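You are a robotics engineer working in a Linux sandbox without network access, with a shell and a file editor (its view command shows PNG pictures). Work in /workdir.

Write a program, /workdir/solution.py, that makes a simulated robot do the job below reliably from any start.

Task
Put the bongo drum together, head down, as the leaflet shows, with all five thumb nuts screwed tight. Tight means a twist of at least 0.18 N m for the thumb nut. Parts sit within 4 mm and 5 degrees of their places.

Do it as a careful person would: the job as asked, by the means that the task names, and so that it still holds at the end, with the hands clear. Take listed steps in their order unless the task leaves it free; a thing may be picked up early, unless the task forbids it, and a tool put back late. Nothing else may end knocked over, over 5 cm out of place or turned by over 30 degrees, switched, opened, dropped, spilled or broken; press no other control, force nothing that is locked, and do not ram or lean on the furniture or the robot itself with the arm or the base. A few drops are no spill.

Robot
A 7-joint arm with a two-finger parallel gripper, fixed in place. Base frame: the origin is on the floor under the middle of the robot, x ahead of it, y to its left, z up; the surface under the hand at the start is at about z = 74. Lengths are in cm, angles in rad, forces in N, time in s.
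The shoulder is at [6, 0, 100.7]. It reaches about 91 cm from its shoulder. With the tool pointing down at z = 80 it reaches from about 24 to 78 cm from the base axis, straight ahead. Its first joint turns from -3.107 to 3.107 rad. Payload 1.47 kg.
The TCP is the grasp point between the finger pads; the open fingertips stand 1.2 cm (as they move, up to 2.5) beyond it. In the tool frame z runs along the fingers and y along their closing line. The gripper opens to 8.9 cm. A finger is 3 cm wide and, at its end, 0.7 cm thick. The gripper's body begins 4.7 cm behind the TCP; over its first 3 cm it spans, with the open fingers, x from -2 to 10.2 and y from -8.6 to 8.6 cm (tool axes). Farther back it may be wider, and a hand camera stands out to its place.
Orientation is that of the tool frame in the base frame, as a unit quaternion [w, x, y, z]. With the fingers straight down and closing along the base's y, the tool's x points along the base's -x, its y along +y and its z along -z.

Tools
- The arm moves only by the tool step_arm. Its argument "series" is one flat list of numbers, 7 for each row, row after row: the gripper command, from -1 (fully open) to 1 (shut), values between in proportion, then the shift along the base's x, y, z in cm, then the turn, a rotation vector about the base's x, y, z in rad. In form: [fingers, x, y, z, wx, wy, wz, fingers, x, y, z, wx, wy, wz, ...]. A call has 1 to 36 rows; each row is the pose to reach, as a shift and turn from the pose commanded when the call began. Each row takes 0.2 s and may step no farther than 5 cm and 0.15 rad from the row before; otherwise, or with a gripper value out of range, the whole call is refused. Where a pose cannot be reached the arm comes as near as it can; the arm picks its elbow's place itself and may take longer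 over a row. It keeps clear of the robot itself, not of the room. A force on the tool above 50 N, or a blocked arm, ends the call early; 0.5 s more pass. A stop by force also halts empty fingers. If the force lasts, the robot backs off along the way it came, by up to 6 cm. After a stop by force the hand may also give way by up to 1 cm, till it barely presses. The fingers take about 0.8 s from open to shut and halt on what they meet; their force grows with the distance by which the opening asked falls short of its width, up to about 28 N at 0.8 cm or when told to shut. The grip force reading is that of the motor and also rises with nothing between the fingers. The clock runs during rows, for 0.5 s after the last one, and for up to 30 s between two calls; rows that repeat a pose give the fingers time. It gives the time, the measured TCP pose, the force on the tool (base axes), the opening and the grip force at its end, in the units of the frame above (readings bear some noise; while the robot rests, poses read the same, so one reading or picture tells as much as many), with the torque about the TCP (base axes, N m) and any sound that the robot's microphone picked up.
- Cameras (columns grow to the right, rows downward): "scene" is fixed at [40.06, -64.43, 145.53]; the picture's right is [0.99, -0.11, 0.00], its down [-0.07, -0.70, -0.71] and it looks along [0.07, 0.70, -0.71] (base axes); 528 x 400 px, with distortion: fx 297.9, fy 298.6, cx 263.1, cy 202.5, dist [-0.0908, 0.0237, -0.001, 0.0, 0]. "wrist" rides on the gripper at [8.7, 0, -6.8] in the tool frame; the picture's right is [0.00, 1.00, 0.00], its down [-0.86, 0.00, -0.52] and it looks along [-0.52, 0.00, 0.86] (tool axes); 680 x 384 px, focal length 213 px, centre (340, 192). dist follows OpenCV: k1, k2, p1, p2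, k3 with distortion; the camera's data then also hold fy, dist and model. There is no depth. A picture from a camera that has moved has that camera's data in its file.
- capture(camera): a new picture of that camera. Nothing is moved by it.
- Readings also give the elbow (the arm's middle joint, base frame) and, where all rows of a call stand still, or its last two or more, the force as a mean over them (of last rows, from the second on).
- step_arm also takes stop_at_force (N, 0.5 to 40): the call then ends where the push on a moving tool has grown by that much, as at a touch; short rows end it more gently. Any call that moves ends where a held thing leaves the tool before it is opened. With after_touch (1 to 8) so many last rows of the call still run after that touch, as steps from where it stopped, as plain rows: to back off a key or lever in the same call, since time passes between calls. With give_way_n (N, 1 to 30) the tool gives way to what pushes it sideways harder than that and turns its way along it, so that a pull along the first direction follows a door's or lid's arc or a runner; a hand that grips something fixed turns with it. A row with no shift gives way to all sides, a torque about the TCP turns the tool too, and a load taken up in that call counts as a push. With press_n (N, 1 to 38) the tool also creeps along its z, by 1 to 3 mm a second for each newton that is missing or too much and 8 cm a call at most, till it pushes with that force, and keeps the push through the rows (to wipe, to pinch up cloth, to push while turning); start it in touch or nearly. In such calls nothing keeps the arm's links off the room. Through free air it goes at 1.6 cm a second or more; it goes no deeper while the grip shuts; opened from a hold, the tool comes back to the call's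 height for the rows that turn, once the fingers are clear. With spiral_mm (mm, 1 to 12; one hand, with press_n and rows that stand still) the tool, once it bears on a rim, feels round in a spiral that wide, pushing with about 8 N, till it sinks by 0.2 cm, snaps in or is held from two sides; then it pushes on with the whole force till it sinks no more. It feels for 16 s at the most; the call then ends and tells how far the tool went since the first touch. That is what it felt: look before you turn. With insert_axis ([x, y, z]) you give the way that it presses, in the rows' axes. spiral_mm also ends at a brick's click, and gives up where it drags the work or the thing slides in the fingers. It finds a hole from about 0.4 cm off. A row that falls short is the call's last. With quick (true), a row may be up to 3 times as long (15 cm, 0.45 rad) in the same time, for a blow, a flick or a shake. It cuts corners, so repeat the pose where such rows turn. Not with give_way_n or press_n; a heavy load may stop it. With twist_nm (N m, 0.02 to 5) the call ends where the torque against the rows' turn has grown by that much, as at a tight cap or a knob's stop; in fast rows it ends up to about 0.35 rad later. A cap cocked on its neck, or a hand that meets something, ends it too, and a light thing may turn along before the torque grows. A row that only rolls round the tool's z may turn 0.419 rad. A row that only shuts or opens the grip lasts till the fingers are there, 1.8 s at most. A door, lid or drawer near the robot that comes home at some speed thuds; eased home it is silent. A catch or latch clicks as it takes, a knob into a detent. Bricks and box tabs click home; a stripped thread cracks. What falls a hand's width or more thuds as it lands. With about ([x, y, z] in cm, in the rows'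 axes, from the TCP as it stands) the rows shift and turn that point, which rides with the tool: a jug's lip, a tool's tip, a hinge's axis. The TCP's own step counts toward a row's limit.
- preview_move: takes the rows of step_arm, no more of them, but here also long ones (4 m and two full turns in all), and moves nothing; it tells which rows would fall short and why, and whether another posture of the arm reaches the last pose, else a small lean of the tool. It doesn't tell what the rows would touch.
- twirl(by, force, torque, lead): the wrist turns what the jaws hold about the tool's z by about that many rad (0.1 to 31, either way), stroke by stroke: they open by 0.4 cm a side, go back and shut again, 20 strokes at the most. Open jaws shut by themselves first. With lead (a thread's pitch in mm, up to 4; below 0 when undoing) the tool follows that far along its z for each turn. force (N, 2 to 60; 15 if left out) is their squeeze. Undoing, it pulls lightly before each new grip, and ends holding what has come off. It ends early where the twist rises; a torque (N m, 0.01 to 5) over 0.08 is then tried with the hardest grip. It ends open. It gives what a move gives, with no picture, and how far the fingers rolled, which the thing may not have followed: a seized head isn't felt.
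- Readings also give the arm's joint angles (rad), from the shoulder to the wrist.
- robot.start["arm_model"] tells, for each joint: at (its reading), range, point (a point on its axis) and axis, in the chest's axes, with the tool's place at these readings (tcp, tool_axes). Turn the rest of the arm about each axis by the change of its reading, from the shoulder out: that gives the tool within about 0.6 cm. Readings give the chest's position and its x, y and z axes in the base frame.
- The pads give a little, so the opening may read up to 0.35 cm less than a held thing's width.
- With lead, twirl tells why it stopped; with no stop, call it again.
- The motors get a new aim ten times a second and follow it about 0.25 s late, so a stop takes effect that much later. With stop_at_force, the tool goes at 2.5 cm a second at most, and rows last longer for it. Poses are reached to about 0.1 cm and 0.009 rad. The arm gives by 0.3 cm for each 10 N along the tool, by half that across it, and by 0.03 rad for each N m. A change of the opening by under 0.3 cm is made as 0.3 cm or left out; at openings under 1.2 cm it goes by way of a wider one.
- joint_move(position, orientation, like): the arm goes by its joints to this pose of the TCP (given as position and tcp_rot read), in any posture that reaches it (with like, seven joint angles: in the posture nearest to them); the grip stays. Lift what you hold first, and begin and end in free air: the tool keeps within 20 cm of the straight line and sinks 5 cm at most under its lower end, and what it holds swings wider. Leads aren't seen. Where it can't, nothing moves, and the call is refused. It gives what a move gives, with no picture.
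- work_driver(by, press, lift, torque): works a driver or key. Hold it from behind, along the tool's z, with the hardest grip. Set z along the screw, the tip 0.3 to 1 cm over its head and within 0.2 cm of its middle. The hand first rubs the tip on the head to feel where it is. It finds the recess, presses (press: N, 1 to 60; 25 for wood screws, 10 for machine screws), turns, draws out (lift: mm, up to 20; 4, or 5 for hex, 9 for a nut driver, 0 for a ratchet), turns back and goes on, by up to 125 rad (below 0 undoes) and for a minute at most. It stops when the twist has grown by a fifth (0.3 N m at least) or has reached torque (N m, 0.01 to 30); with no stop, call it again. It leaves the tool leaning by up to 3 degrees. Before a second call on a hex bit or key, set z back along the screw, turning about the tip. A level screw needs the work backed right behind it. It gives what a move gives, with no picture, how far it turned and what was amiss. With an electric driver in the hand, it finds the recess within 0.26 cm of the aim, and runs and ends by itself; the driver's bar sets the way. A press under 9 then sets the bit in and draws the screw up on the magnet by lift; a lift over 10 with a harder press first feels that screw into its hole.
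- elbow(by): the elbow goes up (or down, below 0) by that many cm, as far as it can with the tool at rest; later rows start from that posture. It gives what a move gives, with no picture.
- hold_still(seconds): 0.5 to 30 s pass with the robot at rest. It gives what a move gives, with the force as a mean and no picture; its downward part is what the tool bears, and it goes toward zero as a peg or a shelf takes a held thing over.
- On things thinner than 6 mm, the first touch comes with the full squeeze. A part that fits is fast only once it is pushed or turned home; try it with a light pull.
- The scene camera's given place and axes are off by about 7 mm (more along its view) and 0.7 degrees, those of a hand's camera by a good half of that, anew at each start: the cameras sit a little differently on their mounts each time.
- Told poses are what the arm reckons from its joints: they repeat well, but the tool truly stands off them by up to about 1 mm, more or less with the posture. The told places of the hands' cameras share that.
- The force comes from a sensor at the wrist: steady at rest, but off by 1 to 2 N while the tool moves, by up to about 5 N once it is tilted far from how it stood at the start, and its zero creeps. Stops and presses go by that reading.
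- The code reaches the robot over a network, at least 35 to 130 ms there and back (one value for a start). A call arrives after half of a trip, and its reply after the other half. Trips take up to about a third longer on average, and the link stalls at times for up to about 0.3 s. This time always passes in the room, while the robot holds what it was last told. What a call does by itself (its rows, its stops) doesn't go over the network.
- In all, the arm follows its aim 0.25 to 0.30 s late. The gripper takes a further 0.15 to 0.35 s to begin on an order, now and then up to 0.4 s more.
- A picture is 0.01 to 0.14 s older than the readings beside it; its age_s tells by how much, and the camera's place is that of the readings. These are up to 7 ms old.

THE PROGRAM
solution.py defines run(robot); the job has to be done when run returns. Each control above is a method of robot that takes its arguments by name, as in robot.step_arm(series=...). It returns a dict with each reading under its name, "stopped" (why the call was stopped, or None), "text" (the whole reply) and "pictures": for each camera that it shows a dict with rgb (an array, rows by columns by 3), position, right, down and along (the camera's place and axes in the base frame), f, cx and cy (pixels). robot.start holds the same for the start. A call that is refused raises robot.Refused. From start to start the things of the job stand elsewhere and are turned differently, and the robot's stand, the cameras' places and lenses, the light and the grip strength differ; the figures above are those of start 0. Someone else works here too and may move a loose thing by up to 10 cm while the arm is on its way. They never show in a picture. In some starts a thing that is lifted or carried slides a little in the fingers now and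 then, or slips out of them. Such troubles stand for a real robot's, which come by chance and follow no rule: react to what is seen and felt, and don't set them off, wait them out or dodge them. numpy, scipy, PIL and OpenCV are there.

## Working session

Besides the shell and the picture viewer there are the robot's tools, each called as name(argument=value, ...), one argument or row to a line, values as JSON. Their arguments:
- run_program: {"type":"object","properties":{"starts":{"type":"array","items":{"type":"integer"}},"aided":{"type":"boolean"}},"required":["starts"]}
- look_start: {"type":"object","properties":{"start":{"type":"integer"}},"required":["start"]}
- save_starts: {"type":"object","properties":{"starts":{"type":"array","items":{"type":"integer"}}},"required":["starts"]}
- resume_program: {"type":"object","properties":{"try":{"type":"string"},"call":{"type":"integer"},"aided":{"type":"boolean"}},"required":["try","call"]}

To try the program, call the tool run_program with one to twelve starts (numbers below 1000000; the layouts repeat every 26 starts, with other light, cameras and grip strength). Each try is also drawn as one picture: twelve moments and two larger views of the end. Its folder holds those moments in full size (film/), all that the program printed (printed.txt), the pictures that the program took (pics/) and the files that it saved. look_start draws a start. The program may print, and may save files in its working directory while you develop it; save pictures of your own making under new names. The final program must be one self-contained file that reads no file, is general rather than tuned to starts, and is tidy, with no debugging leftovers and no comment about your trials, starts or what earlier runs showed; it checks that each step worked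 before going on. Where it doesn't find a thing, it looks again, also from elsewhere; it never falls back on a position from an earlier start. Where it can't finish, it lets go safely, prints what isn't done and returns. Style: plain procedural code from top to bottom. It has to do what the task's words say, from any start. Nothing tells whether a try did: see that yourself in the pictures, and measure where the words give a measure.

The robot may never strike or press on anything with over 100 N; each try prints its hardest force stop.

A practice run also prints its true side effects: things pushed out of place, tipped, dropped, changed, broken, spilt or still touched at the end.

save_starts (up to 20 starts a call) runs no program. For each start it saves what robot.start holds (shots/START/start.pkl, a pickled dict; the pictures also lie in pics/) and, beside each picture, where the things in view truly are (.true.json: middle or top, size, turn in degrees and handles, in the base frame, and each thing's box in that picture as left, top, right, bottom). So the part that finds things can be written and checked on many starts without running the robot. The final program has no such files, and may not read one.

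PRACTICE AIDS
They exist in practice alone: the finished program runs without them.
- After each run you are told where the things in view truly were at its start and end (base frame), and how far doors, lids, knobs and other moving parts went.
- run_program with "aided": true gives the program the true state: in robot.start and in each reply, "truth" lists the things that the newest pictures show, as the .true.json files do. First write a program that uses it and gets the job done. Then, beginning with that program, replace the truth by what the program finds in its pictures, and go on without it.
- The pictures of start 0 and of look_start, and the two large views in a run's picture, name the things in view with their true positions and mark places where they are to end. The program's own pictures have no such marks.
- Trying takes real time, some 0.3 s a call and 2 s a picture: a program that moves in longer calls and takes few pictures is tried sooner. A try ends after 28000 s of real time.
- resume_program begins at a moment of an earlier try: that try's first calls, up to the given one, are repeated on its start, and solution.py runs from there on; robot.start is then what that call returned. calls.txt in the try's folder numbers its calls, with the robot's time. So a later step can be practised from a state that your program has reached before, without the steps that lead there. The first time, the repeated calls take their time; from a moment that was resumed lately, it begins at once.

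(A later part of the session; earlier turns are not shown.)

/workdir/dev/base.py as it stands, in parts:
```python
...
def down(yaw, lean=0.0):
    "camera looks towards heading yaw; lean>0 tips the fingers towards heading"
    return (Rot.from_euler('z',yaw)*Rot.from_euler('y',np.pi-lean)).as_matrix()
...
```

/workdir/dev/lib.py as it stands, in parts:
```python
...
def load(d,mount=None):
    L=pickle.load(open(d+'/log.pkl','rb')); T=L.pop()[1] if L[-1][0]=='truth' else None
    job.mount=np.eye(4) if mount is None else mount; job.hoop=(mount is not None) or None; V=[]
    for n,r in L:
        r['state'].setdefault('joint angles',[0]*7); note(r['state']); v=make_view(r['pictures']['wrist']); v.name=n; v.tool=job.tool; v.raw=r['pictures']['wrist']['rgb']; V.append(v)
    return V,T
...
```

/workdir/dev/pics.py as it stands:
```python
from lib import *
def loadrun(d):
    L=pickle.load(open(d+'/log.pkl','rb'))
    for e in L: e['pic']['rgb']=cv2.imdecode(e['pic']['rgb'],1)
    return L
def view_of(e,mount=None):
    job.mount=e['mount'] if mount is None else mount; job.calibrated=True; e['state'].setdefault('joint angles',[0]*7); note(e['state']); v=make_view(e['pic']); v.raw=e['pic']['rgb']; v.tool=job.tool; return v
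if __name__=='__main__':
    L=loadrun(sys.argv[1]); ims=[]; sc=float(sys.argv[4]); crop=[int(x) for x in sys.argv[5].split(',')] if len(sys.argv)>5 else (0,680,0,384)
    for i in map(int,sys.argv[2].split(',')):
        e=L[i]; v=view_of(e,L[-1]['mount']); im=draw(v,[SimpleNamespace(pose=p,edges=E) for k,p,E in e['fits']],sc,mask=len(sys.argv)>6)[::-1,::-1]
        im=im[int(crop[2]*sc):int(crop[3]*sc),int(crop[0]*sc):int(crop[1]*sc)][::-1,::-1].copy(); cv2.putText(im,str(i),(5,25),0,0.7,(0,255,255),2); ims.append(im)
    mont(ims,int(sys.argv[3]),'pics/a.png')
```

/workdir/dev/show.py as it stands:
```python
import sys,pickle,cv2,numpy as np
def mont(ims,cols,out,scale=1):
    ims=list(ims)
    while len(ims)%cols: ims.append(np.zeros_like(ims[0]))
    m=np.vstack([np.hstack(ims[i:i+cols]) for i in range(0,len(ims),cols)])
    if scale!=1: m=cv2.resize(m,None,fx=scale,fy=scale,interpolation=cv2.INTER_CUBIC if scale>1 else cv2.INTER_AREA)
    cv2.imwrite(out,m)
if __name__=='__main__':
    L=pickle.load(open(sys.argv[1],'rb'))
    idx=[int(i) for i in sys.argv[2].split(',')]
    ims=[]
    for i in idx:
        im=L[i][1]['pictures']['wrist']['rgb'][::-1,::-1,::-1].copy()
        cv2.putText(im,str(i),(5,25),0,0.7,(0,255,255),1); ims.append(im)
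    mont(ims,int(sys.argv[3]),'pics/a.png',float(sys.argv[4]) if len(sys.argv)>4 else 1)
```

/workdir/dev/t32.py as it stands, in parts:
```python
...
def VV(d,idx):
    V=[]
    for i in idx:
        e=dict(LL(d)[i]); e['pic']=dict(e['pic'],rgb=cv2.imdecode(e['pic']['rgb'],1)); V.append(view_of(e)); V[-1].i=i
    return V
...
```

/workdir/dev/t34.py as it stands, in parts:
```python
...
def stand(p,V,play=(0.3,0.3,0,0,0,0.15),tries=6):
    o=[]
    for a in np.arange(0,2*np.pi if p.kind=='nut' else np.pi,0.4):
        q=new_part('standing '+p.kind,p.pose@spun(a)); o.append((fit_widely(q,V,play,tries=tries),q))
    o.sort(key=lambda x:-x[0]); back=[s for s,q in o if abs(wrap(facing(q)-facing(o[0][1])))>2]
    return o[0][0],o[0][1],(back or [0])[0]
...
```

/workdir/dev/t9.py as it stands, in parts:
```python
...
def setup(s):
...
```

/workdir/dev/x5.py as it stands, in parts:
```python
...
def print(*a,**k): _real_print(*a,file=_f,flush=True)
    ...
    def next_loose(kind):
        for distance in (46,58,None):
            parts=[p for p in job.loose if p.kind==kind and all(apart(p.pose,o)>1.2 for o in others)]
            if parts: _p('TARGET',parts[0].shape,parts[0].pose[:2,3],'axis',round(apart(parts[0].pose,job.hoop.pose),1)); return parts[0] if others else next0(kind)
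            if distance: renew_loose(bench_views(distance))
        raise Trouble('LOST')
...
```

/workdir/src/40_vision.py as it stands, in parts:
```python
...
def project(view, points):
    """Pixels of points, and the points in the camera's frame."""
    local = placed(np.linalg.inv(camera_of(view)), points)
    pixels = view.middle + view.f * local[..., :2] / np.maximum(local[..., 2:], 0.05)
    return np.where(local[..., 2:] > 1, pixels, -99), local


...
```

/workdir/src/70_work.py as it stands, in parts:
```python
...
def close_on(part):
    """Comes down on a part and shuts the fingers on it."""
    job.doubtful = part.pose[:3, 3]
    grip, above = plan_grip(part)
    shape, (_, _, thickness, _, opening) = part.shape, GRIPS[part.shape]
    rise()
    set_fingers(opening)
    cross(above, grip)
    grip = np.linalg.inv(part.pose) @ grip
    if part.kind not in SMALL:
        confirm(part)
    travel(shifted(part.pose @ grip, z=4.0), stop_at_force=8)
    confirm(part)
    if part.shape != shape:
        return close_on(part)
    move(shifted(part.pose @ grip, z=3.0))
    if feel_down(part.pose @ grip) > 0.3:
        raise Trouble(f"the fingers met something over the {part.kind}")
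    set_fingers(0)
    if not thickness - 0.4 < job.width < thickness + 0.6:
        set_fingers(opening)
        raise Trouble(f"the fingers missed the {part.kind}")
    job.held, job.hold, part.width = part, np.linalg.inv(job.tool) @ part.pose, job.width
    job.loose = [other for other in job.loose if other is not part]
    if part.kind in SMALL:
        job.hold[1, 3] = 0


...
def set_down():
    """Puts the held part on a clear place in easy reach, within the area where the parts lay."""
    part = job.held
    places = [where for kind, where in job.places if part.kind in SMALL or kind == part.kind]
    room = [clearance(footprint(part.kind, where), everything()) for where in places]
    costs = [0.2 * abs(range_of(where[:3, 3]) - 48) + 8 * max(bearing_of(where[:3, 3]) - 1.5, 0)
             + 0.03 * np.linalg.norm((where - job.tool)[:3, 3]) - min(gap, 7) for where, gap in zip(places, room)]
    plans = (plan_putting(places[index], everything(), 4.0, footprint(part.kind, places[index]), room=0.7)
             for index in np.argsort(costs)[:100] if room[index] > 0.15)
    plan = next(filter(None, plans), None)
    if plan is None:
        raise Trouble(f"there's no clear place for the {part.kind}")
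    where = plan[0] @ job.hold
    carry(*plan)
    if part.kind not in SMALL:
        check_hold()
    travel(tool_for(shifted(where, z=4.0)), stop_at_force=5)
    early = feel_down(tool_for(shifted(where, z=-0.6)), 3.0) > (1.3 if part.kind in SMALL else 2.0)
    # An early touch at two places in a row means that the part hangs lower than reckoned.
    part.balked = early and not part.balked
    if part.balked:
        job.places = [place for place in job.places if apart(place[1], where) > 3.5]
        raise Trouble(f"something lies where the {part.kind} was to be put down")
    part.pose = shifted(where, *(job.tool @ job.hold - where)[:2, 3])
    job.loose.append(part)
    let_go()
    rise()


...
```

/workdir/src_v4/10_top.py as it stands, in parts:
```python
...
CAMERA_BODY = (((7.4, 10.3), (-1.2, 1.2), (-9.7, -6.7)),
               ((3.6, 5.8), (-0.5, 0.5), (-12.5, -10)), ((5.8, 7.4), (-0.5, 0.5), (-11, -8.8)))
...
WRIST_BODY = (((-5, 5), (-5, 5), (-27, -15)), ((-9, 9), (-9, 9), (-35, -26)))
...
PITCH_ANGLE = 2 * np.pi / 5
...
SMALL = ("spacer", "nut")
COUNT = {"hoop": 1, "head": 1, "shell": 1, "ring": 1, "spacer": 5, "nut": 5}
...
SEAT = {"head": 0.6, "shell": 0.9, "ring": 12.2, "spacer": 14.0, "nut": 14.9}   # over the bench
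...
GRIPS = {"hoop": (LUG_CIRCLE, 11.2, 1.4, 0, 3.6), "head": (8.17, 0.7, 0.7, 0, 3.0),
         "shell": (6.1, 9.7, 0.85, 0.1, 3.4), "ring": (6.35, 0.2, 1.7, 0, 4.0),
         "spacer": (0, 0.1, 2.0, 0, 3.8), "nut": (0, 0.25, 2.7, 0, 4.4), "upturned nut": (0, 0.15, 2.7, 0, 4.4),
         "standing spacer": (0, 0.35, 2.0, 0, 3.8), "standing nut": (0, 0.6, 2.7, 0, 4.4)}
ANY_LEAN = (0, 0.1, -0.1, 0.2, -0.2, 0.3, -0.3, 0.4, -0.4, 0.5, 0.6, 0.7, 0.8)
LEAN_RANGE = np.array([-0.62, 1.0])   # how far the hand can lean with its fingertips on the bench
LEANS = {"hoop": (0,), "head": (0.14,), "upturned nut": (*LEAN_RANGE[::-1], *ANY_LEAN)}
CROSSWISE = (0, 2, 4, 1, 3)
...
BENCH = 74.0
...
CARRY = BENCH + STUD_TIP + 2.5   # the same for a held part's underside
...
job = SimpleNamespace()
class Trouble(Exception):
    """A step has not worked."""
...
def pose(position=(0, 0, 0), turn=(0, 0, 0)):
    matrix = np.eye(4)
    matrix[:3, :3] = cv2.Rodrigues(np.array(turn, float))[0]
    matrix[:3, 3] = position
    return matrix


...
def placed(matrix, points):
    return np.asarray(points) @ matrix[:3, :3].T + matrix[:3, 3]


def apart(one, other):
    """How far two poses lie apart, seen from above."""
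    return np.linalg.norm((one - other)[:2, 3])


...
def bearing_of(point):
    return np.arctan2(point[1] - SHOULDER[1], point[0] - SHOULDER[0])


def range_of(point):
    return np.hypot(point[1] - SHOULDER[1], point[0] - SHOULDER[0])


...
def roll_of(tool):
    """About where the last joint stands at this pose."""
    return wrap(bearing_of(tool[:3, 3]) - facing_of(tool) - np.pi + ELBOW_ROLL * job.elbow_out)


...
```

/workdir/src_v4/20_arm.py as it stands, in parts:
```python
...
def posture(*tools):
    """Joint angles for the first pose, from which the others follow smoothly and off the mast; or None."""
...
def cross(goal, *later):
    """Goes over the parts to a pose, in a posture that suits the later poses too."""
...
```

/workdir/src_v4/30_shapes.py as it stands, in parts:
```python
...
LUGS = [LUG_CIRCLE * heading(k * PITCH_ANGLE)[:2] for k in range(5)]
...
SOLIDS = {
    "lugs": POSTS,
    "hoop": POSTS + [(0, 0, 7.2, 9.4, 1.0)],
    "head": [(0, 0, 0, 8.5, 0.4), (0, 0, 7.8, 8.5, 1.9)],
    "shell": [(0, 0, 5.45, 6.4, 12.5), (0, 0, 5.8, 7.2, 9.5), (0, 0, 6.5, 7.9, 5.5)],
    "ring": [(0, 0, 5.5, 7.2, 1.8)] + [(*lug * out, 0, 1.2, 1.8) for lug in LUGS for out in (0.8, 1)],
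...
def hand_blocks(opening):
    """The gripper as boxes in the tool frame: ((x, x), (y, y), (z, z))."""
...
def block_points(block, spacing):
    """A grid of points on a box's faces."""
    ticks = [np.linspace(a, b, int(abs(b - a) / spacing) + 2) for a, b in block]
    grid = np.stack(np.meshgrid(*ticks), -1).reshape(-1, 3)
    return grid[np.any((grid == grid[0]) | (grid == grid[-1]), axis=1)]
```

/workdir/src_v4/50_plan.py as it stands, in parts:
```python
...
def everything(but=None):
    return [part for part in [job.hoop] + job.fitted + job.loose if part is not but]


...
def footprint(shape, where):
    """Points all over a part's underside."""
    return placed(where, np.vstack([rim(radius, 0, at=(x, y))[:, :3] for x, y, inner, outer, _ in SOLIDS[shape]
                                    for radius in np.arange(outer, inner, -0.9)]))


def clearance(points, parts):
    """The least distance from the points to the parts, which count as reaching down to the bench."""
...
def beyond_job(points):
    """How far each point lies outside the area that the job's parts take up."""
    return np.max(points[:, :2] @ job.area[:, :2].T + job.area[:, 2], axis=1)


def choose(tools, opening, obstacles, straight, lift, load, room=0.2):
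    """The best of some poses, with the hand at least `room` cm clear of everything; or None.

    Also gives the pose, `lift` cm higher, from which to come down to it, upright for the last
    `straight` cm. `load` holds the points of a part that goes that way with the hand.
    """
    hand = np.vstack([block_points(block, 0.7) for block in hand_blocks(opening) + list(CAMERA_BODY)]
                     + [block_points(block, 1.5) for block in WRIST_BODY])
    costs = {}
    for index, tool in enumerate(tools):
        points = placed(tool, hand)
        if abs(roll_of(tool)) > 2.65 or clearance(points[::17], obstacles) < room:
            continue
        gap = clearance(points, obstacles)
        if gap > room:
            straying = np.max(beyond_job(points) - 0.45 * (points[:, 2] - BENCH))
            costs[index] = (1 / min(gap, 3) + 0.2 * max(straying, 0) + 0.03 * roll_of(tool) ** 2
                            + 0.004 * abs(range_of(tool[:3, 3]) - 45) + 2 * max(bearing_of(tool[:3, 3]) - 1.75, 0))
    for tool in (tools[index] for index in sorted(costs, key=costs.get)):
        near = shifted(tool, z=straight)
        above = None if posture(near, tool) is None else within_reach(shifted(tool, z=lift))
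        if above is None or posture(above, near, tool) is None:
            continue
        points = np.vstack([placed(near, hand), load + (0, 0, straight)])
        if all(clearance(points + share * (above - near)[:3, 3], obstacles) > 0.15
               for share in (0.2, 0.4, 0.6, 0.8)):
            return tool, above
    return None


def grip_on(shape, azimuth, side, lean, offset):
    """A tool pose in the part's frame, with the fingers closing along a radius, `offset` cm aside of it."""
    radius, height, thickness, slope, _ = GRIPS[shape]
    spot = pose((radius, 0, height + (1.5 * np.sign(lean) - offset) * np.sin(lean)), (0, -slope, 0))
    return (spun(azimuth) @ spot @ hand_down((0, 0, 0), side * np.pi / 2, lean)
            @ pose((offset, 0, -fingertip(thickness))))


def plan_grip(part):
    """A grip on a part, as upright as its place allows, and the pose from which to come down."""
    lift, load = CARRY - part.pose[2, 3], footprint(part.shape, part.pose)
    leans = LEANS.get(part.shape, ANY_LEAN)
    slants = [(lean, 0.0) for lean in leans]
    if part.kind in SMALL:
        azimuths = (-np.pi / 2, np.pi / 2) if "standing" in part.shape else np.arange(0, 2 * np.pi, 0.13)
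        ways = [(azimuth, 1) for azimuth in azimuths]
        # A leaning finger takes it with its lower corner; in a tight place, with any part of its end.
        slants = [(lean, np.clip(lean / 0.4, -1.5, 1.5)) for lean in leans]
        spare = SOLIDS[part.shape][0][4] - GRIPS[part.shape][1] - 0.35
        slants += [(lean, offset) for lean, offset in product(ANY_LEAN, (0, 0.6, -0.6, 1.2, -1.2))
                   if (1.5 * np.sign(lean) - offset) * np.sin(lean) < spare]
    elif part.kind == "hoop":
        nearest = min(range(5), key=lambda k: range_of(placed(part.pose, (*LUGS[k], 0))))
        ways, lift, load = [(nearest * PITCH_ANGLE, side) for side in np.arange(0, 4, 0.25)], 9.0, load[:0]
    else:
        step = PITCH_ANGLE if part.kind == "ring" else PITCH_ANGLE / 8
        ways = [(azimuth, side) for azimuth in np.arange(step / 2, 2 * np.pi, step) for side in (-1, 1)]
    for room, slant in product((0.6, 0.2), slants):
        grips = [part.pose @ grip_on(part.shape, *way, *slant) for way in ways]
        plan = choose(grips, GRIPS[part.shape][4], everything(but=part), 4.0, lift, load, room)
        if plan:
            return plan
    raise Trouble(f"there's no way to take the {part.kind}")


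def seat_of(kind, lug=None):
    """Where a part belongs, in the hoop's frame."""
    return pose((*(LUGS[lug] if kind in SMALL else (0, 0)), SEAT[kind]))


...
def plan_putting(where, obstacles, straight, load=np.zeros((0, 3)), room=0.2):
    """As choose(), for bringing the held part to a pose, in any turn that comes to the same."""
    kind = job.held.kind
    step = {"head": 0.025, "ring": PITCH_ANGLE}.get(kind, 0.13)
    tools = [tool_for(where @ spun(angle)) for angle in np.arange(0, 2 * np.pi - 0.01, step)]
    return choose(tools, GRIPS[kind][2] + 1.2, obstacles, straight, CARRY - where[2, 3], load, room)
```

View /workdir/pics/a.png

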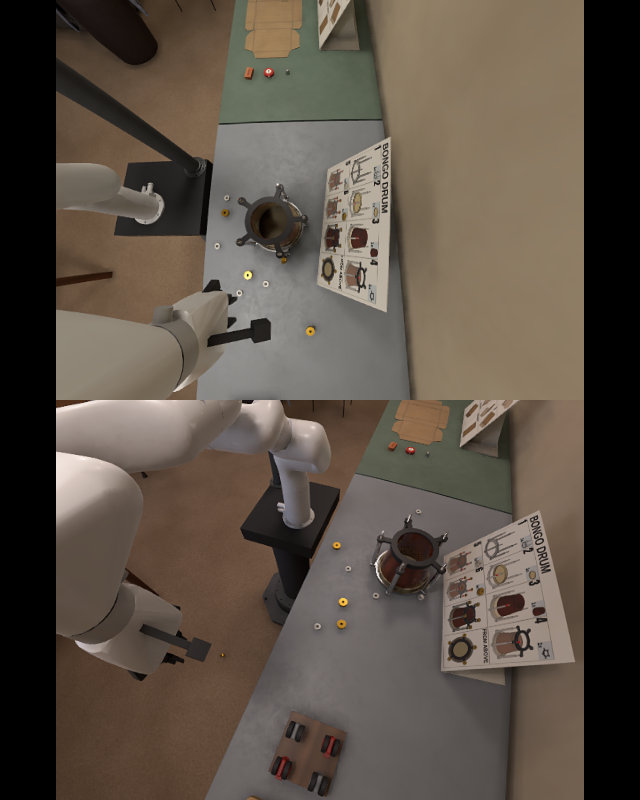

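```bash
cd /workdir
for s in 36 50; do echo == $s; grep -B7 -m1 "TROUBLE the fingers met" runs/023_start$s/out.txt | cut -c1-230; done; echo == 34;  grep -B6 -m1 "TROUBLE the fingers missed" runs/023_start34/out.txt | cut -c1-200
```

```text
== 36
940 step_ >take>close_on>set_fingers  t 2101.6 [17.64, 51.25, 95.94] F [0.1, 0.4, 0.2] T [-0.01, 0.02, 0.01] w 3.8 q [0.32, 0.43, 1.2, 1.81, -0.43, 1.2, 1.95]  
941 joint close_on>cross>move_joints  t 2104.0 [14.27, 67.31, 96.11] F [0.6, 0.0, 0.3] T [0.02, 0.12, 0.02] w 3.8 q [1.09, 1.02, 0.99, 0.77, -0.8, 1.63, 0.47]  
942 step_ >take>close_on>travel>move {'stop_at_force': 8} t 2110.9 [14.2, 67.4, 81.14] F [0.2, -1.6, 3.7] T [0.44, -0.03, -0.03] w 3.8 q [0.95, 1.12, 0.95, 1.12, -0.87, 1.27, 0.58]  
943 PIC 260 tch>take>close_on>confirm>look
      fitW standing spacer  1 at [14.3  67.37 74.  ] tilt [ 0. -0.] d [0.08 0.06 0.  ] [0.  0.  0.4] agree [ 0.67 72.  ]
944 step_ fetch>take>close_on>move  t 2112.0 [14.28, 67.35, 79.67] F [0.0, -1.0, 2.4] T [0.33, -0.03, -0.03] w 3.8 q [0.97, 1.15, 0.93, 1.1, -0.88, 1.27, 0.57]  
945 step_ ke>close_on>feel_down>move {'stop_at_force': 4.0} t 2113.1 [14.27, 67.32, 79.51] F [-0.1, 0.2, 0.1] T [0.0, 0.0, 0.01] w 3.8 q [0.96, 1.15, 0.93, 1.1, -0.87, 1.26, 0.57] stopped in row 3: TOUCH 
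TROUBLE the fingers met something over the spacer fetch>take>close_on
== 50
1036 joint close_on>cross>move_joints  t 2258.6 [9.56, 67.77, 96.03] F [0.6, -0.9, -1.4] T [0.15, 0.05, -0.01] w 4.41 q [1.14, 1.02, 1.01, 0.78, -0.81, 1.62, -0.54]  
1037 step_ >take>close_on>travel>move {'stop_at_force': 8} t 2265.5 [9.54, 69.82, 80.71] F [0.3, -0.4, -0.9] T [0.08, 0.02, -0.01] w 4.41 q [1.14, 1.21, 0.91, 0.88, -0.85, 1.35, -0.52]  
1038 PIC 298 tch>take>close_on>confirm>look
      fitW nut  1 at [ 9.72 69.85 74.  ] tilt [-0.  0.] d [0.12 0.05 0.  ] [-0. -0. -0.] agree [ 0.86 78.  ]
      fitW upturned nut  1 at [ 9.8  69.77 74.  ] tilt [0. 0.] d [ 0.2  -0.03  0.  ] [-0.  0. -0.] agree [  0.6 102. ]
1039 step_ fetch>take>close_on>move  t 2266.8 [9.75, 69.87, 79.82] F [-0.1, -0.4, -0.7] T [0.08, -0.05, -0.01] w 4.41 q [1.13, 1.21, 0.9, 0.92, -0.86, 1.32, -0.5]  
1040 step_ ke>close_on>feel_down>move {'stop_at_force': 4.0} t 2268.7 [9.72, 69.77, 77.42] F [0.2, -0.7, -1.4] T [0.13, 0.0, 0.0] w 4.41 q [1.12, 1.26, 0.93, 0.92, -0.92, 1.3, -0.49] stopped in row 7: TOUCH 
TROUBLE the fingers met something over the nut fetch>take>close_on
== 34
715 PIC 228 tch>take>close_on>confirm>look
      fitW standing spacer  1 at [20.93 60.81 74.  ] tilt [-0. -0.] d [ 0.08  0.07 -0.  ] [ 0. -0.  5.] agree [ 0.72 38.  ]
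716 step_ fetch>take>close_on>move  t 1592.0 [23.2, 60.37, 80.25] F [0.6, -0.7, -1.2] T [0.12, 0.16, -0.03] w 3.81 q [0.85, 0.87, 0.42, 1.36, 0.19, 1.09, -1.92]  
717 step_ ke>close_on>feel_down>move {'stop_at_force': 4.0} t 1594.0 [23.1, 60.48, 77.31] F [0.7, -0.7, -0.8] T [0.1, 0.16, -0.03] w 3.81 q [0.88, 0.92, 0.39, 1.36, 0.2, 1.05, -1.95]  
718 step_ >take>close_on>set_fingers  t 1595.7 [23.24, 60.54, 77.52] F [1.0, -0.8, 2.7] T [0.09, 0.19, -0.01] w 0.0 q [0.87, 0.92, 0.39, 1.35, 0.21, 1.05, -1.95]  
719 step_ >take>close_on>set_fingers  t 1597.2 [23.17, 60.45, 77.32] F [0.7, -0.9, -0.8] T [0.14, 0.16, -0.05] w 3.81 q [0.87, 0.92, 0.39, 1.35, 0.21, 1.06, -1.95]  
TROUBLE the fingers missed the spacer fetch>take>close_on
```

```bash
cd /workdir; cat dev/t44.py; cat dev/lib.py | head -30; for s in 29 30 36 39; do echo == $s; awk '/DROP/{b=$0; n=""} /=====.*recover/{n=n" "$5} /RESULT.*None/{print b, n}' runs/023_start$s/out.txt | cut -c1-100; done
```

```text
# replay of renew_loose in all recover events
from t32 import *
import re
from multiprocessing import Pool
def one(d):
    tags=re.findall(r"===== \('(\w+)'.* after call (\d+)",open(f'runs/{d}/out.txt').read()); out=[]
    for (t,n),(t2,n2) in list(zip(tags,tags[1:]))[:40]:
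        n,n2=int(n),int(n2)
        if t!='recover' or n==n2 or len(out)>3: continue
        S=pickle.load(open(f'runs/{d}/state{n}.pkl','rb')); S2=pickle.load(open(f'runs/{d}/state{n2}.pkl','rb'))
        if S['held']: continue
        job.__dict__.update(S2); job.loose=S['loose']; job.held=None
        idx=[i for i,e in enumerate(LL(d)) if n<e['n']<=n2]; V=VV(d,idx); renew_loose(V)
        T=[t for i in idx for t in LL(d)[i]['truth'] or []]
        f=lambda A,B:[(p.shape,*p.pose[:2,3].round(1).tolist()) for p in A if not any(p.shape==o.shape and apart(p.pose,o.pose)<1 for o in B)]
        out.append(f'{d} {n} views {len(V)} new-only {f(job.loose,S2["loose"])} old-only {f(S2["loose"],job.loose)} found {f(job.loose,S["loose"])}')
    return out
if __name__=='__main__':
    with Pool(2) as p:
        for o in p.imap(one,[d[5:] for d in sys.argv[1:]]): print(*o,sep='\n',end='\n'*bool(o))
import glob,pickle,sys,time
sys.path.insert(0,'/workdir/dev')
exec(''.join(open(f).read() for f in sorted(glob.glob('/workdir/src/*.py'))))
from show import mont
job.held=None; job.hoop=True; job.elbow_out=False
np.set_printoptions(suppress=True,linewidth=200,precision=3)
RUNS=['runs/009_start%d'%s for s in (24,5,7,8,13,19)]+['runs/007_start0','runs/007_start4']
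NAME={'hoop':'drum hoop','head':'drum head','shell':'drum shell','ring':'bottom ring','spacer':'lug spacer','nut':'thumb nut'}
def load(d,mount=None):
    L=pickle.load(open(d+'/log.pkl','rb')); T=L.pop()[1] if L[-1][0]=='truth' else None
    job.mount=np.eye(4) if mount is None else mount; job.hoop=(mount is not None) or None; V=[]
    for n,r in L:
        r['state'].setdefault('joint angles',[0]*7); note(r['state']); v=make_view(r['pictures']['wrist']); v.name=n; v.tool=job.tool; v.raw=r['pictures']['wrist']['rgb']; V.append(v)
    return V,T
def draw(v,parts,scale=3,box=None,mask=False):
    im=cv2.resize(v.raw[:,:,::-1],None,fx=scale,fy=scale,interpolation=cv2.INTER_CUBIC); im=(255*(im/255.)**0.75).astype(np.uint8)
    allp=[]
    for p in parts:
        px=outline(v,p.edges,p.pose)[1]; allp.append(px)
        for u in px: cv2.circle(im,tuple(((u+0.5)*scale-0.5).round().astype(int)),1 if scale>2 else 0,(0,255,0),-1)
    if mask:
        m=cv2.resize(v.open,None,fx=scale,fy=scale); im[(m>0.2)&(m<0.8)]=(0,0,255)
    if box:
        allp=np.vstack(allp); c=(allp.min(0)+allp.max(0))/2*scale if len(allp) else np.array([340,192])*scale
        im=cv2.getRectSubPix(im,box,(float(round(c[0])),float(round(c[1]))))
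    return im[::-1,::-1].copy()
== 29
DROP nut share 0.65 at [28.3  53.3  93.31] axis 14.9  509
== 30
DROP spacer share 0 at [ 32.96 -38.14  93.28] axis 31.7  280 295 310 325
DROP nut share 0 at [ 29.93 -43.46  93.29] axis 37.7  439
DROP nut share 0 at [35.45 -4.87 93.29] axis 15.6  823
DROP nut share 0.68 at [ 53.66 -14.84  93.33] axis 5.4  1176
== 36
DROP spacer share 0.74 at [19.61 59.32 93.29] axis 8.3  924 945 969 992
DROP nut share 0 at [43.98 32.8  93.27] axis 32.2  1058
== 39
DROP nut share 0.16 at [30.85 50.07 93.33] axis 19.3  377 479
DROP nut share 0.84 at [10.75 48.96 93.27] axis 6.6  936
DROP nut share 0.83 at [12.66 49.88 93.25] axis 5.5  1021
```

```bash
cd /workdir; cp -r src src_v5; python - <<'E'
import re
def sub(f,a,b):
    s=open(f).read(); assert s.count(a)==1,(f,a,s.count(a)); open(f,'w').write(s.replace(a,b))
sub('src/10_top.py','''ANY_LEAN = (0, 0.1, -0.1, 0.2, -0.2, 0.3, -0.3, 0.4, -0.4, 0.5, 0.6, 0.7, 0.8)
''','''ANY_LEAN = (0, 0.1, -0.1, 0.2, -0.2, 0.3, -0.3, 0.4, -0.4, 0.5, 0.6, 0.7, 0.8, -0.5, -0.6, 0.9, 1.0)
''')
sub('src/10_top.py','''LEANS = {"hoop": (0,), "head": (0.14,), "upturned nut": (*LEAN_RANGE[::-1], *ANY_LEAN)}''',
'''LEANS = {"hoop": (0,), "head": (0.14,), "shell": ANY_LEAN[:-4], "ring": ANY_LEAN[:-4],
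         "upturned nut": (*LEAN_RANGE[::-1], *ANY_LEAN)}''')
E
cat > dev/t52.py <<'E'
# straying of the chosen grips: normal layouts, and the failed stress cases
from t9 import *
import lib
def stray(tool,opening):
    hand=np.vstack([block_points(b,.7) for b in hand_blocks(opening)+list(CAMERA_BODY)]+[block_points(b,1.5) for b in WRIST_BODY]); P=placed(tool,hand)
    return np.max(beyond_job(P)-0.45*(P[:,2]-BENCH))
def case(s,n,xy):
    job.robot=SimpleNamespace(start=pickle.load(open(f'shots/{s%26}/start.pkl','rb'))); job.__dict__.update(pickle.load(open(f'runs/023_start{s}/state{n}.pkl','rb'))); job.tried=getattr(job,'tried',[])
    return min(job.loose,key=lambda p:np.linalg.norm(p.pose[:2,3]-xy))
def show(tag,p):
    t0=time.time()
    try:
        g,a=plan_grip(p); l=np.linalg.inv(p.pose)@g
        print(tag,p.shape,p.pose[:2,3].round(1),'beyond %.1f'%beyond_job(p.pose[None,:3,3])[0],'stray %.1f'%stray(g,GRIPS[p.shape][4]),'lean %.2f'%np.arcsin(g[2,0]),'face' if 'stand' in p.shape and abs(l[0,1])>.7 else '','%.0fs'%(time.time()-t0)); return g
    except Trouble as e: print(tag,p.shape,p.pose[:2,3].round(1),e,'%.0fs'%(time.time()-t0))
import re
def recs(s,k):
    out=[];n=[]
    for ln in open(f'runs/023_start{s}/out.txt'):
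        if ln.startswith('DROP'): n=[]
        if ln.startswith("===== ('recover"): n.append(int(ln.split()[4]))
        if ln.startswith('RESULT') and 'None' in ln: out.append(n)
    return out[k]
CASES=[(36,0,(14.3,67.4)),(26,0,(36.4,26.3)),(30,0,(37.5,-29.3)),(34,0,(20.9,60.7)),(50,1,(9.6,69.8)),(50,2,(-7.8,73.7))]
if __name__=='__main__':
    for s,k,xy in CASES: show(s,case(s,recs(s,k)[1],xy))
    if len(sys.argv)>1:
        for s in range(26):
            setup(s); job.elbow_out=bearing_of(job.hoop.pose[:3,3])>1; o=[]
            for kind in SEAT:
                for _ in range(COUNT[kind]):
                    p=next_loose(kind)
                    try: g=plan_grip(p)[0]; o.append((round(stray(g,GRIPS[p.shape][4]),1),kind[:2]))
                    except Trouble: o.append((99,kind))
                    job.loose=[q for q in job.loose if q is not p]
            print(s,[(float(a),b) for a,b in sorted(o)[-3:]],end='; ')
E
cd dev; python t52.py all 2>&1 | tail -12
```

```text
Traceback (most recent call last):
  File "/workdir/dev/t52.py", line 26, in <module>
    for s,k,xy in CASES: show(s,case(s,recs(s,k)[1],xy))
                                       ~~~~^^^^^
  File "/workdir/dev/t52.py", line 19, in recs
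    for ln in open(f'runs/023_start{s}/out.txt'):
              ~~~~^^^^^^^^^^^^^^^^^^^^^^^^^^^^^^
FileNotFoundError: [Errno 2] No such file or directory: 'runs/023_start36/out.txt'
```

```bash
cd /workdir; python dev/t52.py all 2>&1 | tail -12
```

```text
30 standing spacer [ 37.5 -29.3] beyond -18.1 stray -6.6 lean -0.50  0s
34 standing spacer [20.9 60.8] beyond -13.8 stray -4.2 lean 1.00  0s
50 nut [ 9.7 69.9] beyond 4.2 stray 8.0 lean -0.00  0s
50 standing spacer [-7.8 73.7] there's no way to take the spacer 3s
0 [(-0.1, 'sp'), (0.1, 'he'), (1.4, 'nu')]; 1 [(0.1, 'sp'), (0.8, 'nu'), (1.6, 'nu')]; 2 [(-3.2, 'sp'), (-0.5, 'nu'), (1.8, 'sp')]; Traceback (most recent call last):
  File "/workdir/dev/t52.py", line 32, in <module>
    p=next_loose(kind)
  File "<string>", line 967, in next_loose
  File "<string>", line 856, in bench_views
  File "<string>", line 849, in sweep
  File "<string>", line 326, in cross
AttributeError: 'types.SimpleNamespace' object has no attribute 'Refused'
```

```bash
cd /workdir; sed -i 's/for _ in range(COUNT\[kind\]):/for _ in range(sum(q.kind==kind for q in job.loose)):/' dev/t52.py; python dev/t52.py all 2>&1 | tail -12
```

```text
36 standing spacer [14.3 67.4] beyond 3.0 stray 8.9 lean 0.00  0s
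26 spacer [36.4 26.3] there's no way to take the spacer 3s
30 standing spacer [ 37.5 -29.3] beyond -18.1 stray -6.6 lean -0.50  0s
34 standing spacer [20.9 60.8] beyond -13.8 stray -4.2 lean 1.00  0s
50 nut [ 9.7 69.9] beyond 4.2 stray 8.0 lean -0.00  0s
50 standing spacer [-7.8 73.7] there's no way to take the spacer 3s
0 [(-0.1, 'sp'), (0.1, 'he'), (1.4, 'nu')]; 1 [(0.1, 'sp'), (0.8, 'nu'), (1.6, 'nu')]; 2 [(-3.2, 'sp'), (-0.5, 'nu'), (1.8, 'sp')]; 3 [(1.1, 'sp'), (1.7, 'sp'), (2.0, 'nu')]; 4 [(-1.7, 'nu'), (-1.3, 'sp'), (2.2, 'sp')]; 5 [(0.9, 'nu'), (1.3, 'sp'), (2.1, 'sp')]; 6 [(-0.2, 'nu'), (0.5, 'sp'), (2.7, 'nu')]; 7 [(0.7, 'nu'), (1.2, 'nu'), (2.2, 'sp')]; 8 [(-0.2, 'sp'), (1.0, 'sp'), (1.7, 'nu')]; 9 [(-4.9, 'sp'), (-1.3, 'nu'), (2.4, 'nu')]; 10 [(0.9, 'sp'), (1.3, 'nu'), (2.2, 'nu')]; 11 [(0.9, 'nu'), (1.3, 'nu'), (1.4, 'nu')]; 12 [(-1.7, 'ri'), (-0.2, 'nu'), (1.9, 'sp')]; 13 [(-0.3, 'nu'), (1.3, 'sp'), (2.7, 'sp')]; 14 [(1.6, 'sp'), (2.4, 'nu'), (2.8, 'nu')]; 15 [(1.4, 'nu'), (1.7, 'sp'), (2.0, 'nu')]; 16 [(-1.3, 'nu'), (-0.0, 'sp'), (2.7, 'nu')]; 17 [(0.3, 'nu'), (1.4, 'nu'), (1.9, 'sp')]; 18 [(1.5, 'nu'), (1.6, 'sp'), (1.9, 'nu')]; 19 [(-6.4, 'ri'), (-4.3, 'sh'), (1.6, 'sp')]; 20 [(1.4, 'sp'), (2.1, 'sp'), (2.7, 'nu')]; 21 [(-0.4, 'nu'), (1.6, 'nu'), (2.0, 'sp')]; 22 [(0.3, 'nu'), (2.2, 'sp'), (3.1, 'sp')]; 23 [(0.5, 'sp'), (1.7, 'sp'), (2.3, 'sp')]; 24 [(0.5, 'nu'), (0.5, 'sp'), (1.8, 'nu')]; 25 [(0.9, 'nu'), (1.8, 'sp'), (2.5, 'sp')]; 
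```

```bash
cd /workdir; cat > dev/sub.py <<'E'
def sub(f,a,b):
    f='/workdir/src/'+f; s=open(f).read(); assert s.count(a)==1,(f,a,s.count(a)); open(f,'w').write(s.replace(a,b))
E
cd dev; python - <<'E'
from sub import sub
sub('50_plan.py','''def choose(tools, opening, obstacles, straight, lift, load, room=0.2):
    """The best of some poses, with the hand at least `room` cm clear of everything; or None.

    Also gives the pose, `lift` cm higher, from which to come down to it, upright for the last
    `straight` cm. `load` holds the points of a part that goes that way with the hand.
    """''','''def choose(tools, opening, obstacles, straight, lift, load, room=0.2, outside=np.inf):
    """The best of some poses, with the hand at least `room` cm clear of everything; or None.

    Also gives the pose, `lift` cm higher, from which to come down to it, upright for the last
    `straight` cm. `load` holds the points of a part that goes that way with the hand, and
    `outside` is how far the hand may stray from the job's area, where other things may stand.
    """''')
sub('50_plan.py','''        if abs(roll_of(tool)) > 2.65 or clearance(points[::17], obstacles) < room:
            continue
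        gap = clearance(points, obstacles)
        if gap > room:
            straying = np.max(beyond_job(points) - 0.45 * (points[:, 2] - BENCH))
            costs''','''        if abs(roll_of(tool)) > 2.65 or clearance(points[::17], obstacles) < room:
            continue
        gap = clearance(points, obstacles)
        straying = np.max(beyond_job(points) - 0.45 * (points[:, 2] - BENCH))
        if gap > room and straying < outside:
            costs''')
s=open('../src/50_plan.py').read(); a=s.index('def plan_grip'); b=s.index('def seat_of')
s=s[:a]+'''def slants_for(shape):
    """The leans of the hand with which to take a part, each with the part's offset on the fingers; best first."""
    leans = LEANS.get(shape, ANY_LEAN)
    if shape.split()[-1] not in SMALL:
        return [(lean, 0.0) for lean in leans]
    # A leaning finger takes a small part with its lower corner; in a tight place, with any part of its end.
    spare = SOLIDS[shape][0][4] / (2 if "standing" in shape else 1) - GRIPS[shape][1] - 0.35
    return [(lean, np.clip(lean / 0.4, -1.5, 1.5)) for lean in leans] + [
        (lean, offset) for lean, offset in product(ANY_LEAN, (0, 0.6, -0.6, 1.2, -1.2))
        if (1.5 * np.sign(lean) - offset) * np.sin(lean) < spare]


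def ways_round(part):
    """Groups of (azimuth, side) from which to take a part, the best first."""
    if "standing" in part.shape:
        return [(-np.pi / 2, 1), (np.pi / 2, 1)], [(0, 1), (np.pi, 1)]   # by its rim, or by its faces
    if part.kind in SMALL:
        return [[(azimuth, 1) for azimuth in np.arange(0, 2 * np.pi, 0.13)]]
    if part.kind == "hoop":
        nearest = min(range(5), key=lambda k: range_of(placed(part.pose, (*LUGS[k], 0))))
        return [[(nearest * PITCH_ANGLE, side) for side in np.arange(0, 4, 0.25)]]
    steps = [PITCH_ANGLE] if part.kind == "ring" else [PITCH_ANGLE / 8, PITCH_ANGLE / 48]
    return [list(product(np.arange(step / 2, 2 * np.pi, step), (-1, 1))) for step in steps]


def plan_grip(part):
    """A grip on a part, as upright as its place allows, and the pose from which to come down."""
    lift, load = CARRY - part.pose[2, 3], footprint(part.shape, part.pose)
    if part.kind == "hoop":
        lift, load = 9.0, load[:0]
    outside = max(beyond_job(part.pose[None, :3, 3])[0], 0) + 3.2
    margins = (0.6, outside), (0.2, outside), (0.2, np.inf)
    for margin, ways, slant in product(margins, ways_round(part), slants_for(part.shape)):
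        grips = [part.pose @ grip_on(part.shape, *way, *slant) for way in ways]
        plan = choose(grips, GRIPS[part.shape][4], everything(but=part), 4.0, lift, load, *margin)
        if plan:
            return plan
    raise Trouble(f"there's no way to take the {part.kind}")


'''+s[b:]
open('../src/50_plan.py','w').write(s)
sub('70_work.py','''    if not thickness - 0.4 < job.width < thickness + 0.6:''','''    if not (0.5 if "standing" in shape else thickness - 0.4) < job.width < thickness + 0.6:''')
E
cd ..; python dev/t52.py; cat > dev/t53.py <<'E'
from t52 import *
p=case(26,recs(26,0)[1],(36.4,26.3)); loc=np.linalg.inv(job.hoop.pose)@p.pose; print('azimuth from lug',np.degrees(np.arctan2(loc[1,3],loc[0,3]))%72,[(q.kind,q.pose[:2,3].round(0).tolist()) for q in job.loose if apart(q.pose,p.pose)<20])
hand=np.vstack([block_points(b,.7) for b in hand_blocks(3.8)+list(CAMERA_BODY)]+[block_points(b,1.5) for b in WRIST_BODY])
for sl in slants_for('spacer')[:17]:
    G=[p.pose@grip_on('spacer',a,1,*sl) for a in np.arange(0,6.28,.13)]; c=[clearance(placed(g,hand),everything(but=p)) for g in G]; i=np.argmax(c)
    if c[i]>0.05: print(sl,round(c[i],2),'roll %.1f'%roll_of(G[i]),posture(G[i]) is not None, 'load',clearance(footprint('spacer',p.pose),everything(but=p)).round(2))
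job.__dict__.update(pickle.load(open('runs/023_start32/'+sorted(glob.glob('state*',root_dir='runs/023_start32'),key=lambda f:int(f[5:-4]))[-1],'rb'))); job.robot=SimpleNamespace(start=pickle.load(open(f'shots/6/start.pkl','rb')))
h=[q for q in job.loose if q.kind=='head'][0]; print((np.linalg.inv(job.hoop.pose)@h.pose)[:3,2:].T); show(32,h)
E
python dev/t53.py
```

```text
36 standing spacer [14.3 67.4] beyond 3.0 stray 6.2 lean 0.10 face 0s
26 spacer [36.4 26.3] there's no way to take the spacer 4s
30 standing spacer [ 37.5 -29.3] beyond -18.1 stray -11.1 lean 0.30 face 0s
34 standing spacer [20.9 60.8] beyond -13.8 stray -4.2 lean 1.00  0s
50 nut [ 9.7 69.9] beyond 4.2 stray 7.2 lean 0.10  1s
50 standing spacer [-7.8 73.7] beyond 7.5 stray 9.7 lean 0.30 face 0s
azimuth from lug 59.4465073771114 [('spacer', [30.0, 15.0]), ('spacer', [40.0, 8.0]), ('spacer', [29.0, 26.0]), ('spacer', [36.0, 26.0]), ('nut', [37.0, 13.0])]
[[ 0.    -0.     1.   ]
 [-1.182 -0.221 -0.   ]]
32 head [44.8 -5.1] there's no way to take the head 1s
```

```bash
cd /workdir/dev; python - <<'E'
from sub import sub
sub('50_plan.py','''    outside = max(beyond_job(part.pose[None, :3, 3])[0], 0) + 3.2
    margins = (0.6, outside), (0.2, outside), (0.2, np.inf)
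''','''    outside = max(beyond_job(part.pose[None, :3, 3])[0] + 2.2, 3.2)
    margins = (0.6, outside), (0.2, outside), (0.2, outside + 1.5), (0.2, np.inf)
''')
sub('70_work.py','''    places = [where for kind, where in job.places if part.kind in SMALL or kind == part.kind]
    room = [clearance(footprint(part.kind, where), everything()) for where in places]
    costs = [0.2 * abs(range_of(where[:3, 3]) - 48) + 8 * max(bearing_of(where[:3, 3]) - 1.5, 0)
             + 0.03 * np.linalg.norm((where - job.tool)[:3, 3]) - min(gap, 7) for where, gap in zip(places, room)]
    plans = (plan_putting(places[index], everything(), 4.0, footprint(part.kind, places[index]), room=0.7)
             for index in np.argsort(costs)[:100] if room[index] > 0.15)
''','''    costs = {}
    for index, (kind, where) in enumerate(job.places):
        gap, spot = clearance(footprint(part.kind, where), everything()), where[:3, 3]
        if gap > 0.15:
            costs[index] = (0.2 * abs(range_of(spot) - 48) + 8 * max(bearing_of(spot) - 1.5, 0) - min(gap, 7)
                            + 0.03 * apart(where, job.tool) - 50 * (kind == part.kind and kind not in SMALL))
    places = [job.places[index][1] for index in sorted(costs, key=costs.get)[:100]]
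    plans = (plan_putting(where, everything(), 4.0, footprint(part.kind, where), room=0.7) for where in places)
''')
E
cd ..; python dev/t52.py; cat >> dev/t53.py <<'E'
for off in (0,0.3,0.6,0.9):
    h.pose=job.hoop.pose@pose((off*0.6,off*0.8,0.6 if off<0.5 else 1.0)); show(off,h)
E
python dev/t53.py | tail -4
```

```text
36 standing spacer [14.3 67.4] beyond 3.0 stray 6.6 lean 0.10 face 1s
26 spacer [36.4 26.3] there's no way to take the spacer 5s
30 standing spacer [ 37.5 -29.3] beyond -18.1 stray -11.1 lean 0.30 face 0s
34 standing spacer [20.9 60.8] beyond -13.8 stray -4.2 lean 1.00  0s
50 nut [ 9.7 69.9] beyond 4.2 stray 7.5 lean -0.00  10s
50 standing spacer [-7.8 73.7] beyond 7.5 stray 9.6 lean 0.30 face 1s
0 head [46.  -5.1] beyond -18.7 stray -15.2 lean 0.14  0s
0.3 head [46.3 -4.9] beyond -18.5 stray -23.5 lean 0.14  0s
0.6 head [46.5 -4.7] beyond -18.3 stray -23.5 lean 0.14  0s
0.9 head [46.7 -4.5] beyond -18.1 stray -15.9 lean 0.14  0s
```

```bash
cd /workdir/dev; python - <<'E'
from sub import sub
sub('50_plan.py','(0.2, outside + 1.5)','(0.2, outside + 1)')
E
cd ..
for c in "36 1058 1140" "39 377 600"; do set -- $c; echo == $1; awk -v a=$2 -v b=$3 '/^[0-9]+ /{n=$1} n>=a && n<=b && /TARGET|RESULT|TROUBLE|=====|fitW (standing|upturned)? ?nut  ([2-9]|1[0-9])/' runs/023_start$1/out.txt | cut -c1-140 | grep -v "agree \[ *0\.[0-4]" | head -24; done
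```

```text
== 36
TROUBLE the nut has slipped from the fingers set_fingers>note
===== ('recover',) after call 1058 real 3631
      fitW nut  5 at [50.21 29.43 74.  ] tilt [ 0. -0.] d [-0.01  0.   -0.  ] [ 0.  0. -0.] agree [  0.96 298.  ]
      fitW nut  7 at [34.12 32.67 74.  ] tilt [ 0. -0.] d [-0.03  0.03  0.  ] [ 0.  0. -0.] agree [  0.94 453.  ]
      fitW nut  7 at [36.13 39.54 74.  ] tilt [0. 0.] d [ 0.02 -0.03  0.  ] [-0.  0. -0.] agree [  0.68 459.  ]
      fitW nut  4 at [67.96 41.49 74.  ] tilt [0. 0.] d [ 0.01 -0.01 -0.  ] [-0.  0.  0.] agree [  0.86 243.  ]
      fitW nut  5 at [62.98 55.22 74.  ] tilt [0. 0.] d [ 0.   -0.02  0.  ] [-0.  0. -0.] agree [  0.83 146.  ]
TARGET nut [36.13 39.54] axis 21.9
      fitW nut  4 at [34.12 32.65 74.  ] tilt [ 0. -0.] d [-0.03 -0.02 -0.  ] [0. 0. 0.] agree [  0.95 295.  ]
      fitW nut  4 at [62.94 55.23 74.  ] tilt [ 0. -0.] d [ 0.01  0.01 -0.  ] [ 0.  0. -0.] agree [  0.85 242.  ]
      fitW nut  4 at [50.22 29.43 74.  ] tilt [0. 0.] d [ 0.04 -0.01 -0.  ] [-0.  0. -0.] agree [  0.92 167.  ]
      fitW nut  7 at [50.21 29.45 74.  ] tilt [0. 0.] d [-0.01  0.01  0.  ] [-0.  0.  0.] agree [  0.94 296.  ]
      fitW nut  8 at [34.14 32.65 74.  ] tilt [ 0. -0.] d [ 0.01  0.01 -0.  ] [ 0.  0. -0.] agree [  0.94 331.  ]
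      fitW nut  4 at [67.97 41.5  74.  ] tilt [ 0. -0.] d [-0.   -0.01  0.  ] [0. 0. 0.] agree [  0.88 159.  ]
      fitW nut  2 at [62.9  55.23 74.  ] tilt [-0.  0.] d [-0.08 -0.   -0.  ] [-0. -0.  0.] agree [ 0.85 80.  ]
== 39
TROUBLE the nut has slipped from the fingers set_fingers>note
===== ('recover',) after call 377 real 1334
      fitW nut  7 at [45.6  49.52 74.  ] tilt [ 0. -0.] d [-0.03 -0.01 -0.  ] [0. 0. 0.] agree [  0.91 475.  ]
      fitW nut  5 at [50.78 47.1  74.  ] tilt [0. 0.] d [-0.03  0.03 -0.  ] [-0.  0. -0.] agree [  0.91 240.  ]
      fitW nut  7 at [26.76 46.36 74.  ] tilt [ 0. -0.] d [ 0.01  0.01 -0.  ] [ 0.  0. -0.] agree [  0.65 457.  ]
      fitW nut  7 at [24.94 69.86 74.  ] tilt [ 0. -0.] d [ 0.01 -0.01  0.  ] [0. 0. 0.] agree [  0.78 414.  ]
      fitW nut  5 at [52.28 69.73 74.  ] tilt [ 0. -0.] d [0.27 0.22 0.  ] [ 0.  0. -0.] agree [  0.66 242.  ]
      fitW standing nut  5 at [51.69 69.52 74.  ] tilt [-0.  0.] d [0.06 0.11 0.  ] [-0.  -0.   5.2] agree [  0.7 154. ]
TARGET nut [52.28 69.73] axis 42.5
      fitW nut  4 at [26.77 46.37 74.  ] tilt [-0. -0.] d [ 0.02 -0.    0.  ] [ 0. -0.  0.] agree [  0.94 297.  ]
      fitW nut  4 at [45.62 49.54 74.  ] tilt [ 0. -0.] d [-0.04 -0.02  0.  ] [ 0.  0. -0.] agree [  0.94 311.  ]
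      fitW nut  4 at [50.8 47.1 74. ] tilt [0. 0.] d [-0.01  0.01 -0.  ] [-0.  0. -0.] agree [  0.91 189.  ]
      fitW nut  4 at [24.95 69.88 74.  ] tilt [-0. -0.] d [ 0.02 -0.02  0.  ] [ 0. -0.  0.] agree [  0.91 159.  ]
      fitW standing nut  4 at [32.05 50.16 74.  ] tilt [0. 0.] d [-0.01 -0.21  0.  ] [-0.  0. 21.] agree [  0.76 179.  ]
      fitW standing nut  4 at [32.05 50.16 74.  ] tilt [-0.  0.] d [-0.01 -0.21 -0.  ] [-0. -0. -0.] agree [  0.76 179.  ]
      fitW standing nut  4 at [32.05 50.16 74.  ] tilt [-0. -0.] d [-0.01 -0.21 -0.  ] [  0.   -0.  -21.6] agree [  0.76 179.  ]
TARGET standing nut [32.05 50.16] axis 20.4
      fitW nut  4 at [26.78 46.37 74.  ] tilt [-0. -0.] d [ 0.   -0.01  0.  ] [ 0. -0. -0.] agree [  0.94 297.  ]
      fitW nut  4 at [33.33 50.88 74.  ] tilt [-0.  0.] d [-0.01  0.01 -0.  ] [-0. -0. -0.] agree [  0.95 299.  ]
      fitW nut  4 at [45.62 49.51 74.  ] tilt [0. 0.] d [0.03 0.01 0.  ] [-0.  0.  0.] agree [  0.94 311.  ]
      fitW nut  4 at [24.96 69.85 74.  ] tilt [-0. -0.] d [ 0.01 -0.03  0.  ] [ 0. -0.  0.] agree [  0.92 159.  ]
      fitW nut  4 at [50.79 47.1  74.  ] tilt [-0.  0.] d [-0.04 -0.04 -0.  ] [-0. -0.  0.] agree [  0.91 183.  ]
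TARGET nut [33.33 50.88] axis 21.5
RESULT nut 0
```

```bash
cd /workdir; awk '/^[0-9]+ /{n=$1} n>=1058 && n<=1230 && /TARGET|RESULT|TROUBLE|=====|fitW standing/' runs/023_start36/out.txt | cut -c1-140 | uniq | head -14; echo; awk '/^[0-9]+ /{n=$1} n>=479 && n<=640 && /DROP|TARGET|RESULT|TROUBLE|=====/' runs/023_start39/out.txt | cut -c1-140 | head -12
cat > dev/t54.py <<'E'
from t32 import *
def crops(d,idx,xyz,n=7):
    ims=[]
    for v in VV(d,idx):
        px,loc=project(v,np.array([xyz]))
        if not(15<px[0,0]<665 and 15<px[0,1]<370) or np.linalg.norm(loc)>45: continue
        im=cv2.getRectSubPix(v.raw[:,:,::-1].copy(),(56,56),tuple(map(float,px[0]))); im=cv2.resize(im,None,fx=2.5,fy=2.5,interpolation=cv2.INTER_CUBIC)[::-1,::-1].copy()
        im=(255*(im/255.)**0.75).astype(np.uint8); cv2.putText(im,'%d'%v.i,(3,15),0,0.5,(0,255,255)); ims.append(im)
    return (ims+[ims[0]*0]*n)[:n]
if __name__=='__main__':
    mont(crops('023_start36',range(305,320),(37,39,75.3))+crops('023_start39',range(143,160),(34.5,44.5,74.7))+crops('023_start29',range(142,160),(25,53.5,75))+crops('023_start34',range(229,250),(20.9,60.7,75)),7,'pics/a.png')
E
python dev/t54.py
```

```text
TROUBLE the nut has slipped from the fingers set_fingers>note
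===== ('recover',) after call 1058 real 3631
      fitW standing spacer  1 at [-7.31 21.62 74.  ] tilt [0. 0.] d [0. 0. 0.] [0. 0. 0.] agree [0. 0.]
      fitW standing spacer  1 at [-7.31 21.62 74.  ] tilt [0. 0.] d [-0. -0.  0.] [0. 0. 0.] agree [0. 0.]
      fitW standing spacer  1 at [-7.31 21.62 74.  ] tilt [0. 0.] d [0. 0. 0.] [ 0.  0. -0.] agree [0. 0.]
      fitW standing spacer  1 at [-7.31 21.62 74.  ] tilt [0. 0.] d [0. 0. 0.] [0. 0. 0.] agree [0. 0.]
      fitW standing spacer  1 at [-7.31 21.62 74.  ] tilt [0. 0.] d [ 0. -0.  0.] [ 0.  0. -0.] agree [0. 0.]
      fitW standing spacer  1 at [-7.31 21.62 74.  ] tilt [0. 0.] d [0. 0. 0.] [ 0.  0. -0.] agree [0. 0.]
      fitW standing spacer  1 at [-7.31 21.62 74.  ] tilt [0. 0.] d [0. 0. 0.] [0. 0. 0.] agree [0. 0.]
      fitW standing spacer  1 at [-7.31 21.62 74.  ] tilt [0. 0.] d [-0.  0.  0.] [0. 0. 0.] agree [0. 0.]
      fitW standing spacer  1 at [-5.56 17.99 74.  ] tilt [0. 0.] d [0. 0. 0.] [0. 0. 0.] agree [0. 0.]
      fitW standing spacer  1 at [-5.56 17.99 74.  ] tilt [0. 0.] d [-0. -0.  0.] [0. 0. 0.] agree [0. 0.]
      fitW standing spacer  1 at [-5.56 17.99 74.  ] tilt [0. 0.] d [0. 0. 0.] [ 0.  0. -0.] agree [0. 0.]
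      fitW standing spacer  1 at [-5.56 17.99 74.  ] tilt [0. 0.] d [0. 0. 0.] [0. 0. 0.] agree [0. 0.]

TROUBLE the nut has slipped from the fingers go_up>move>note
===== ('recover',) after call 479 real 1673
TROUBLE LOST fetch>next_loose
RESULT nut None
TARGET nut [34.37 44.43] axis 24.6
===== ('drop',) after call 562 real 1968
DROP nut share 0 at [34.38 44.48 93.29] axis 24.6
TROUBLE the nut has slipped from the fingers set_fingers>note
===== ('recover',) after call 565 real 1972
TARGET nut [46.78 42.07] axis 37.0
TARGET standing nut [32.02 50.32] axis 20.4
TARGET nut [33.4  50.81] axis 21.6
```

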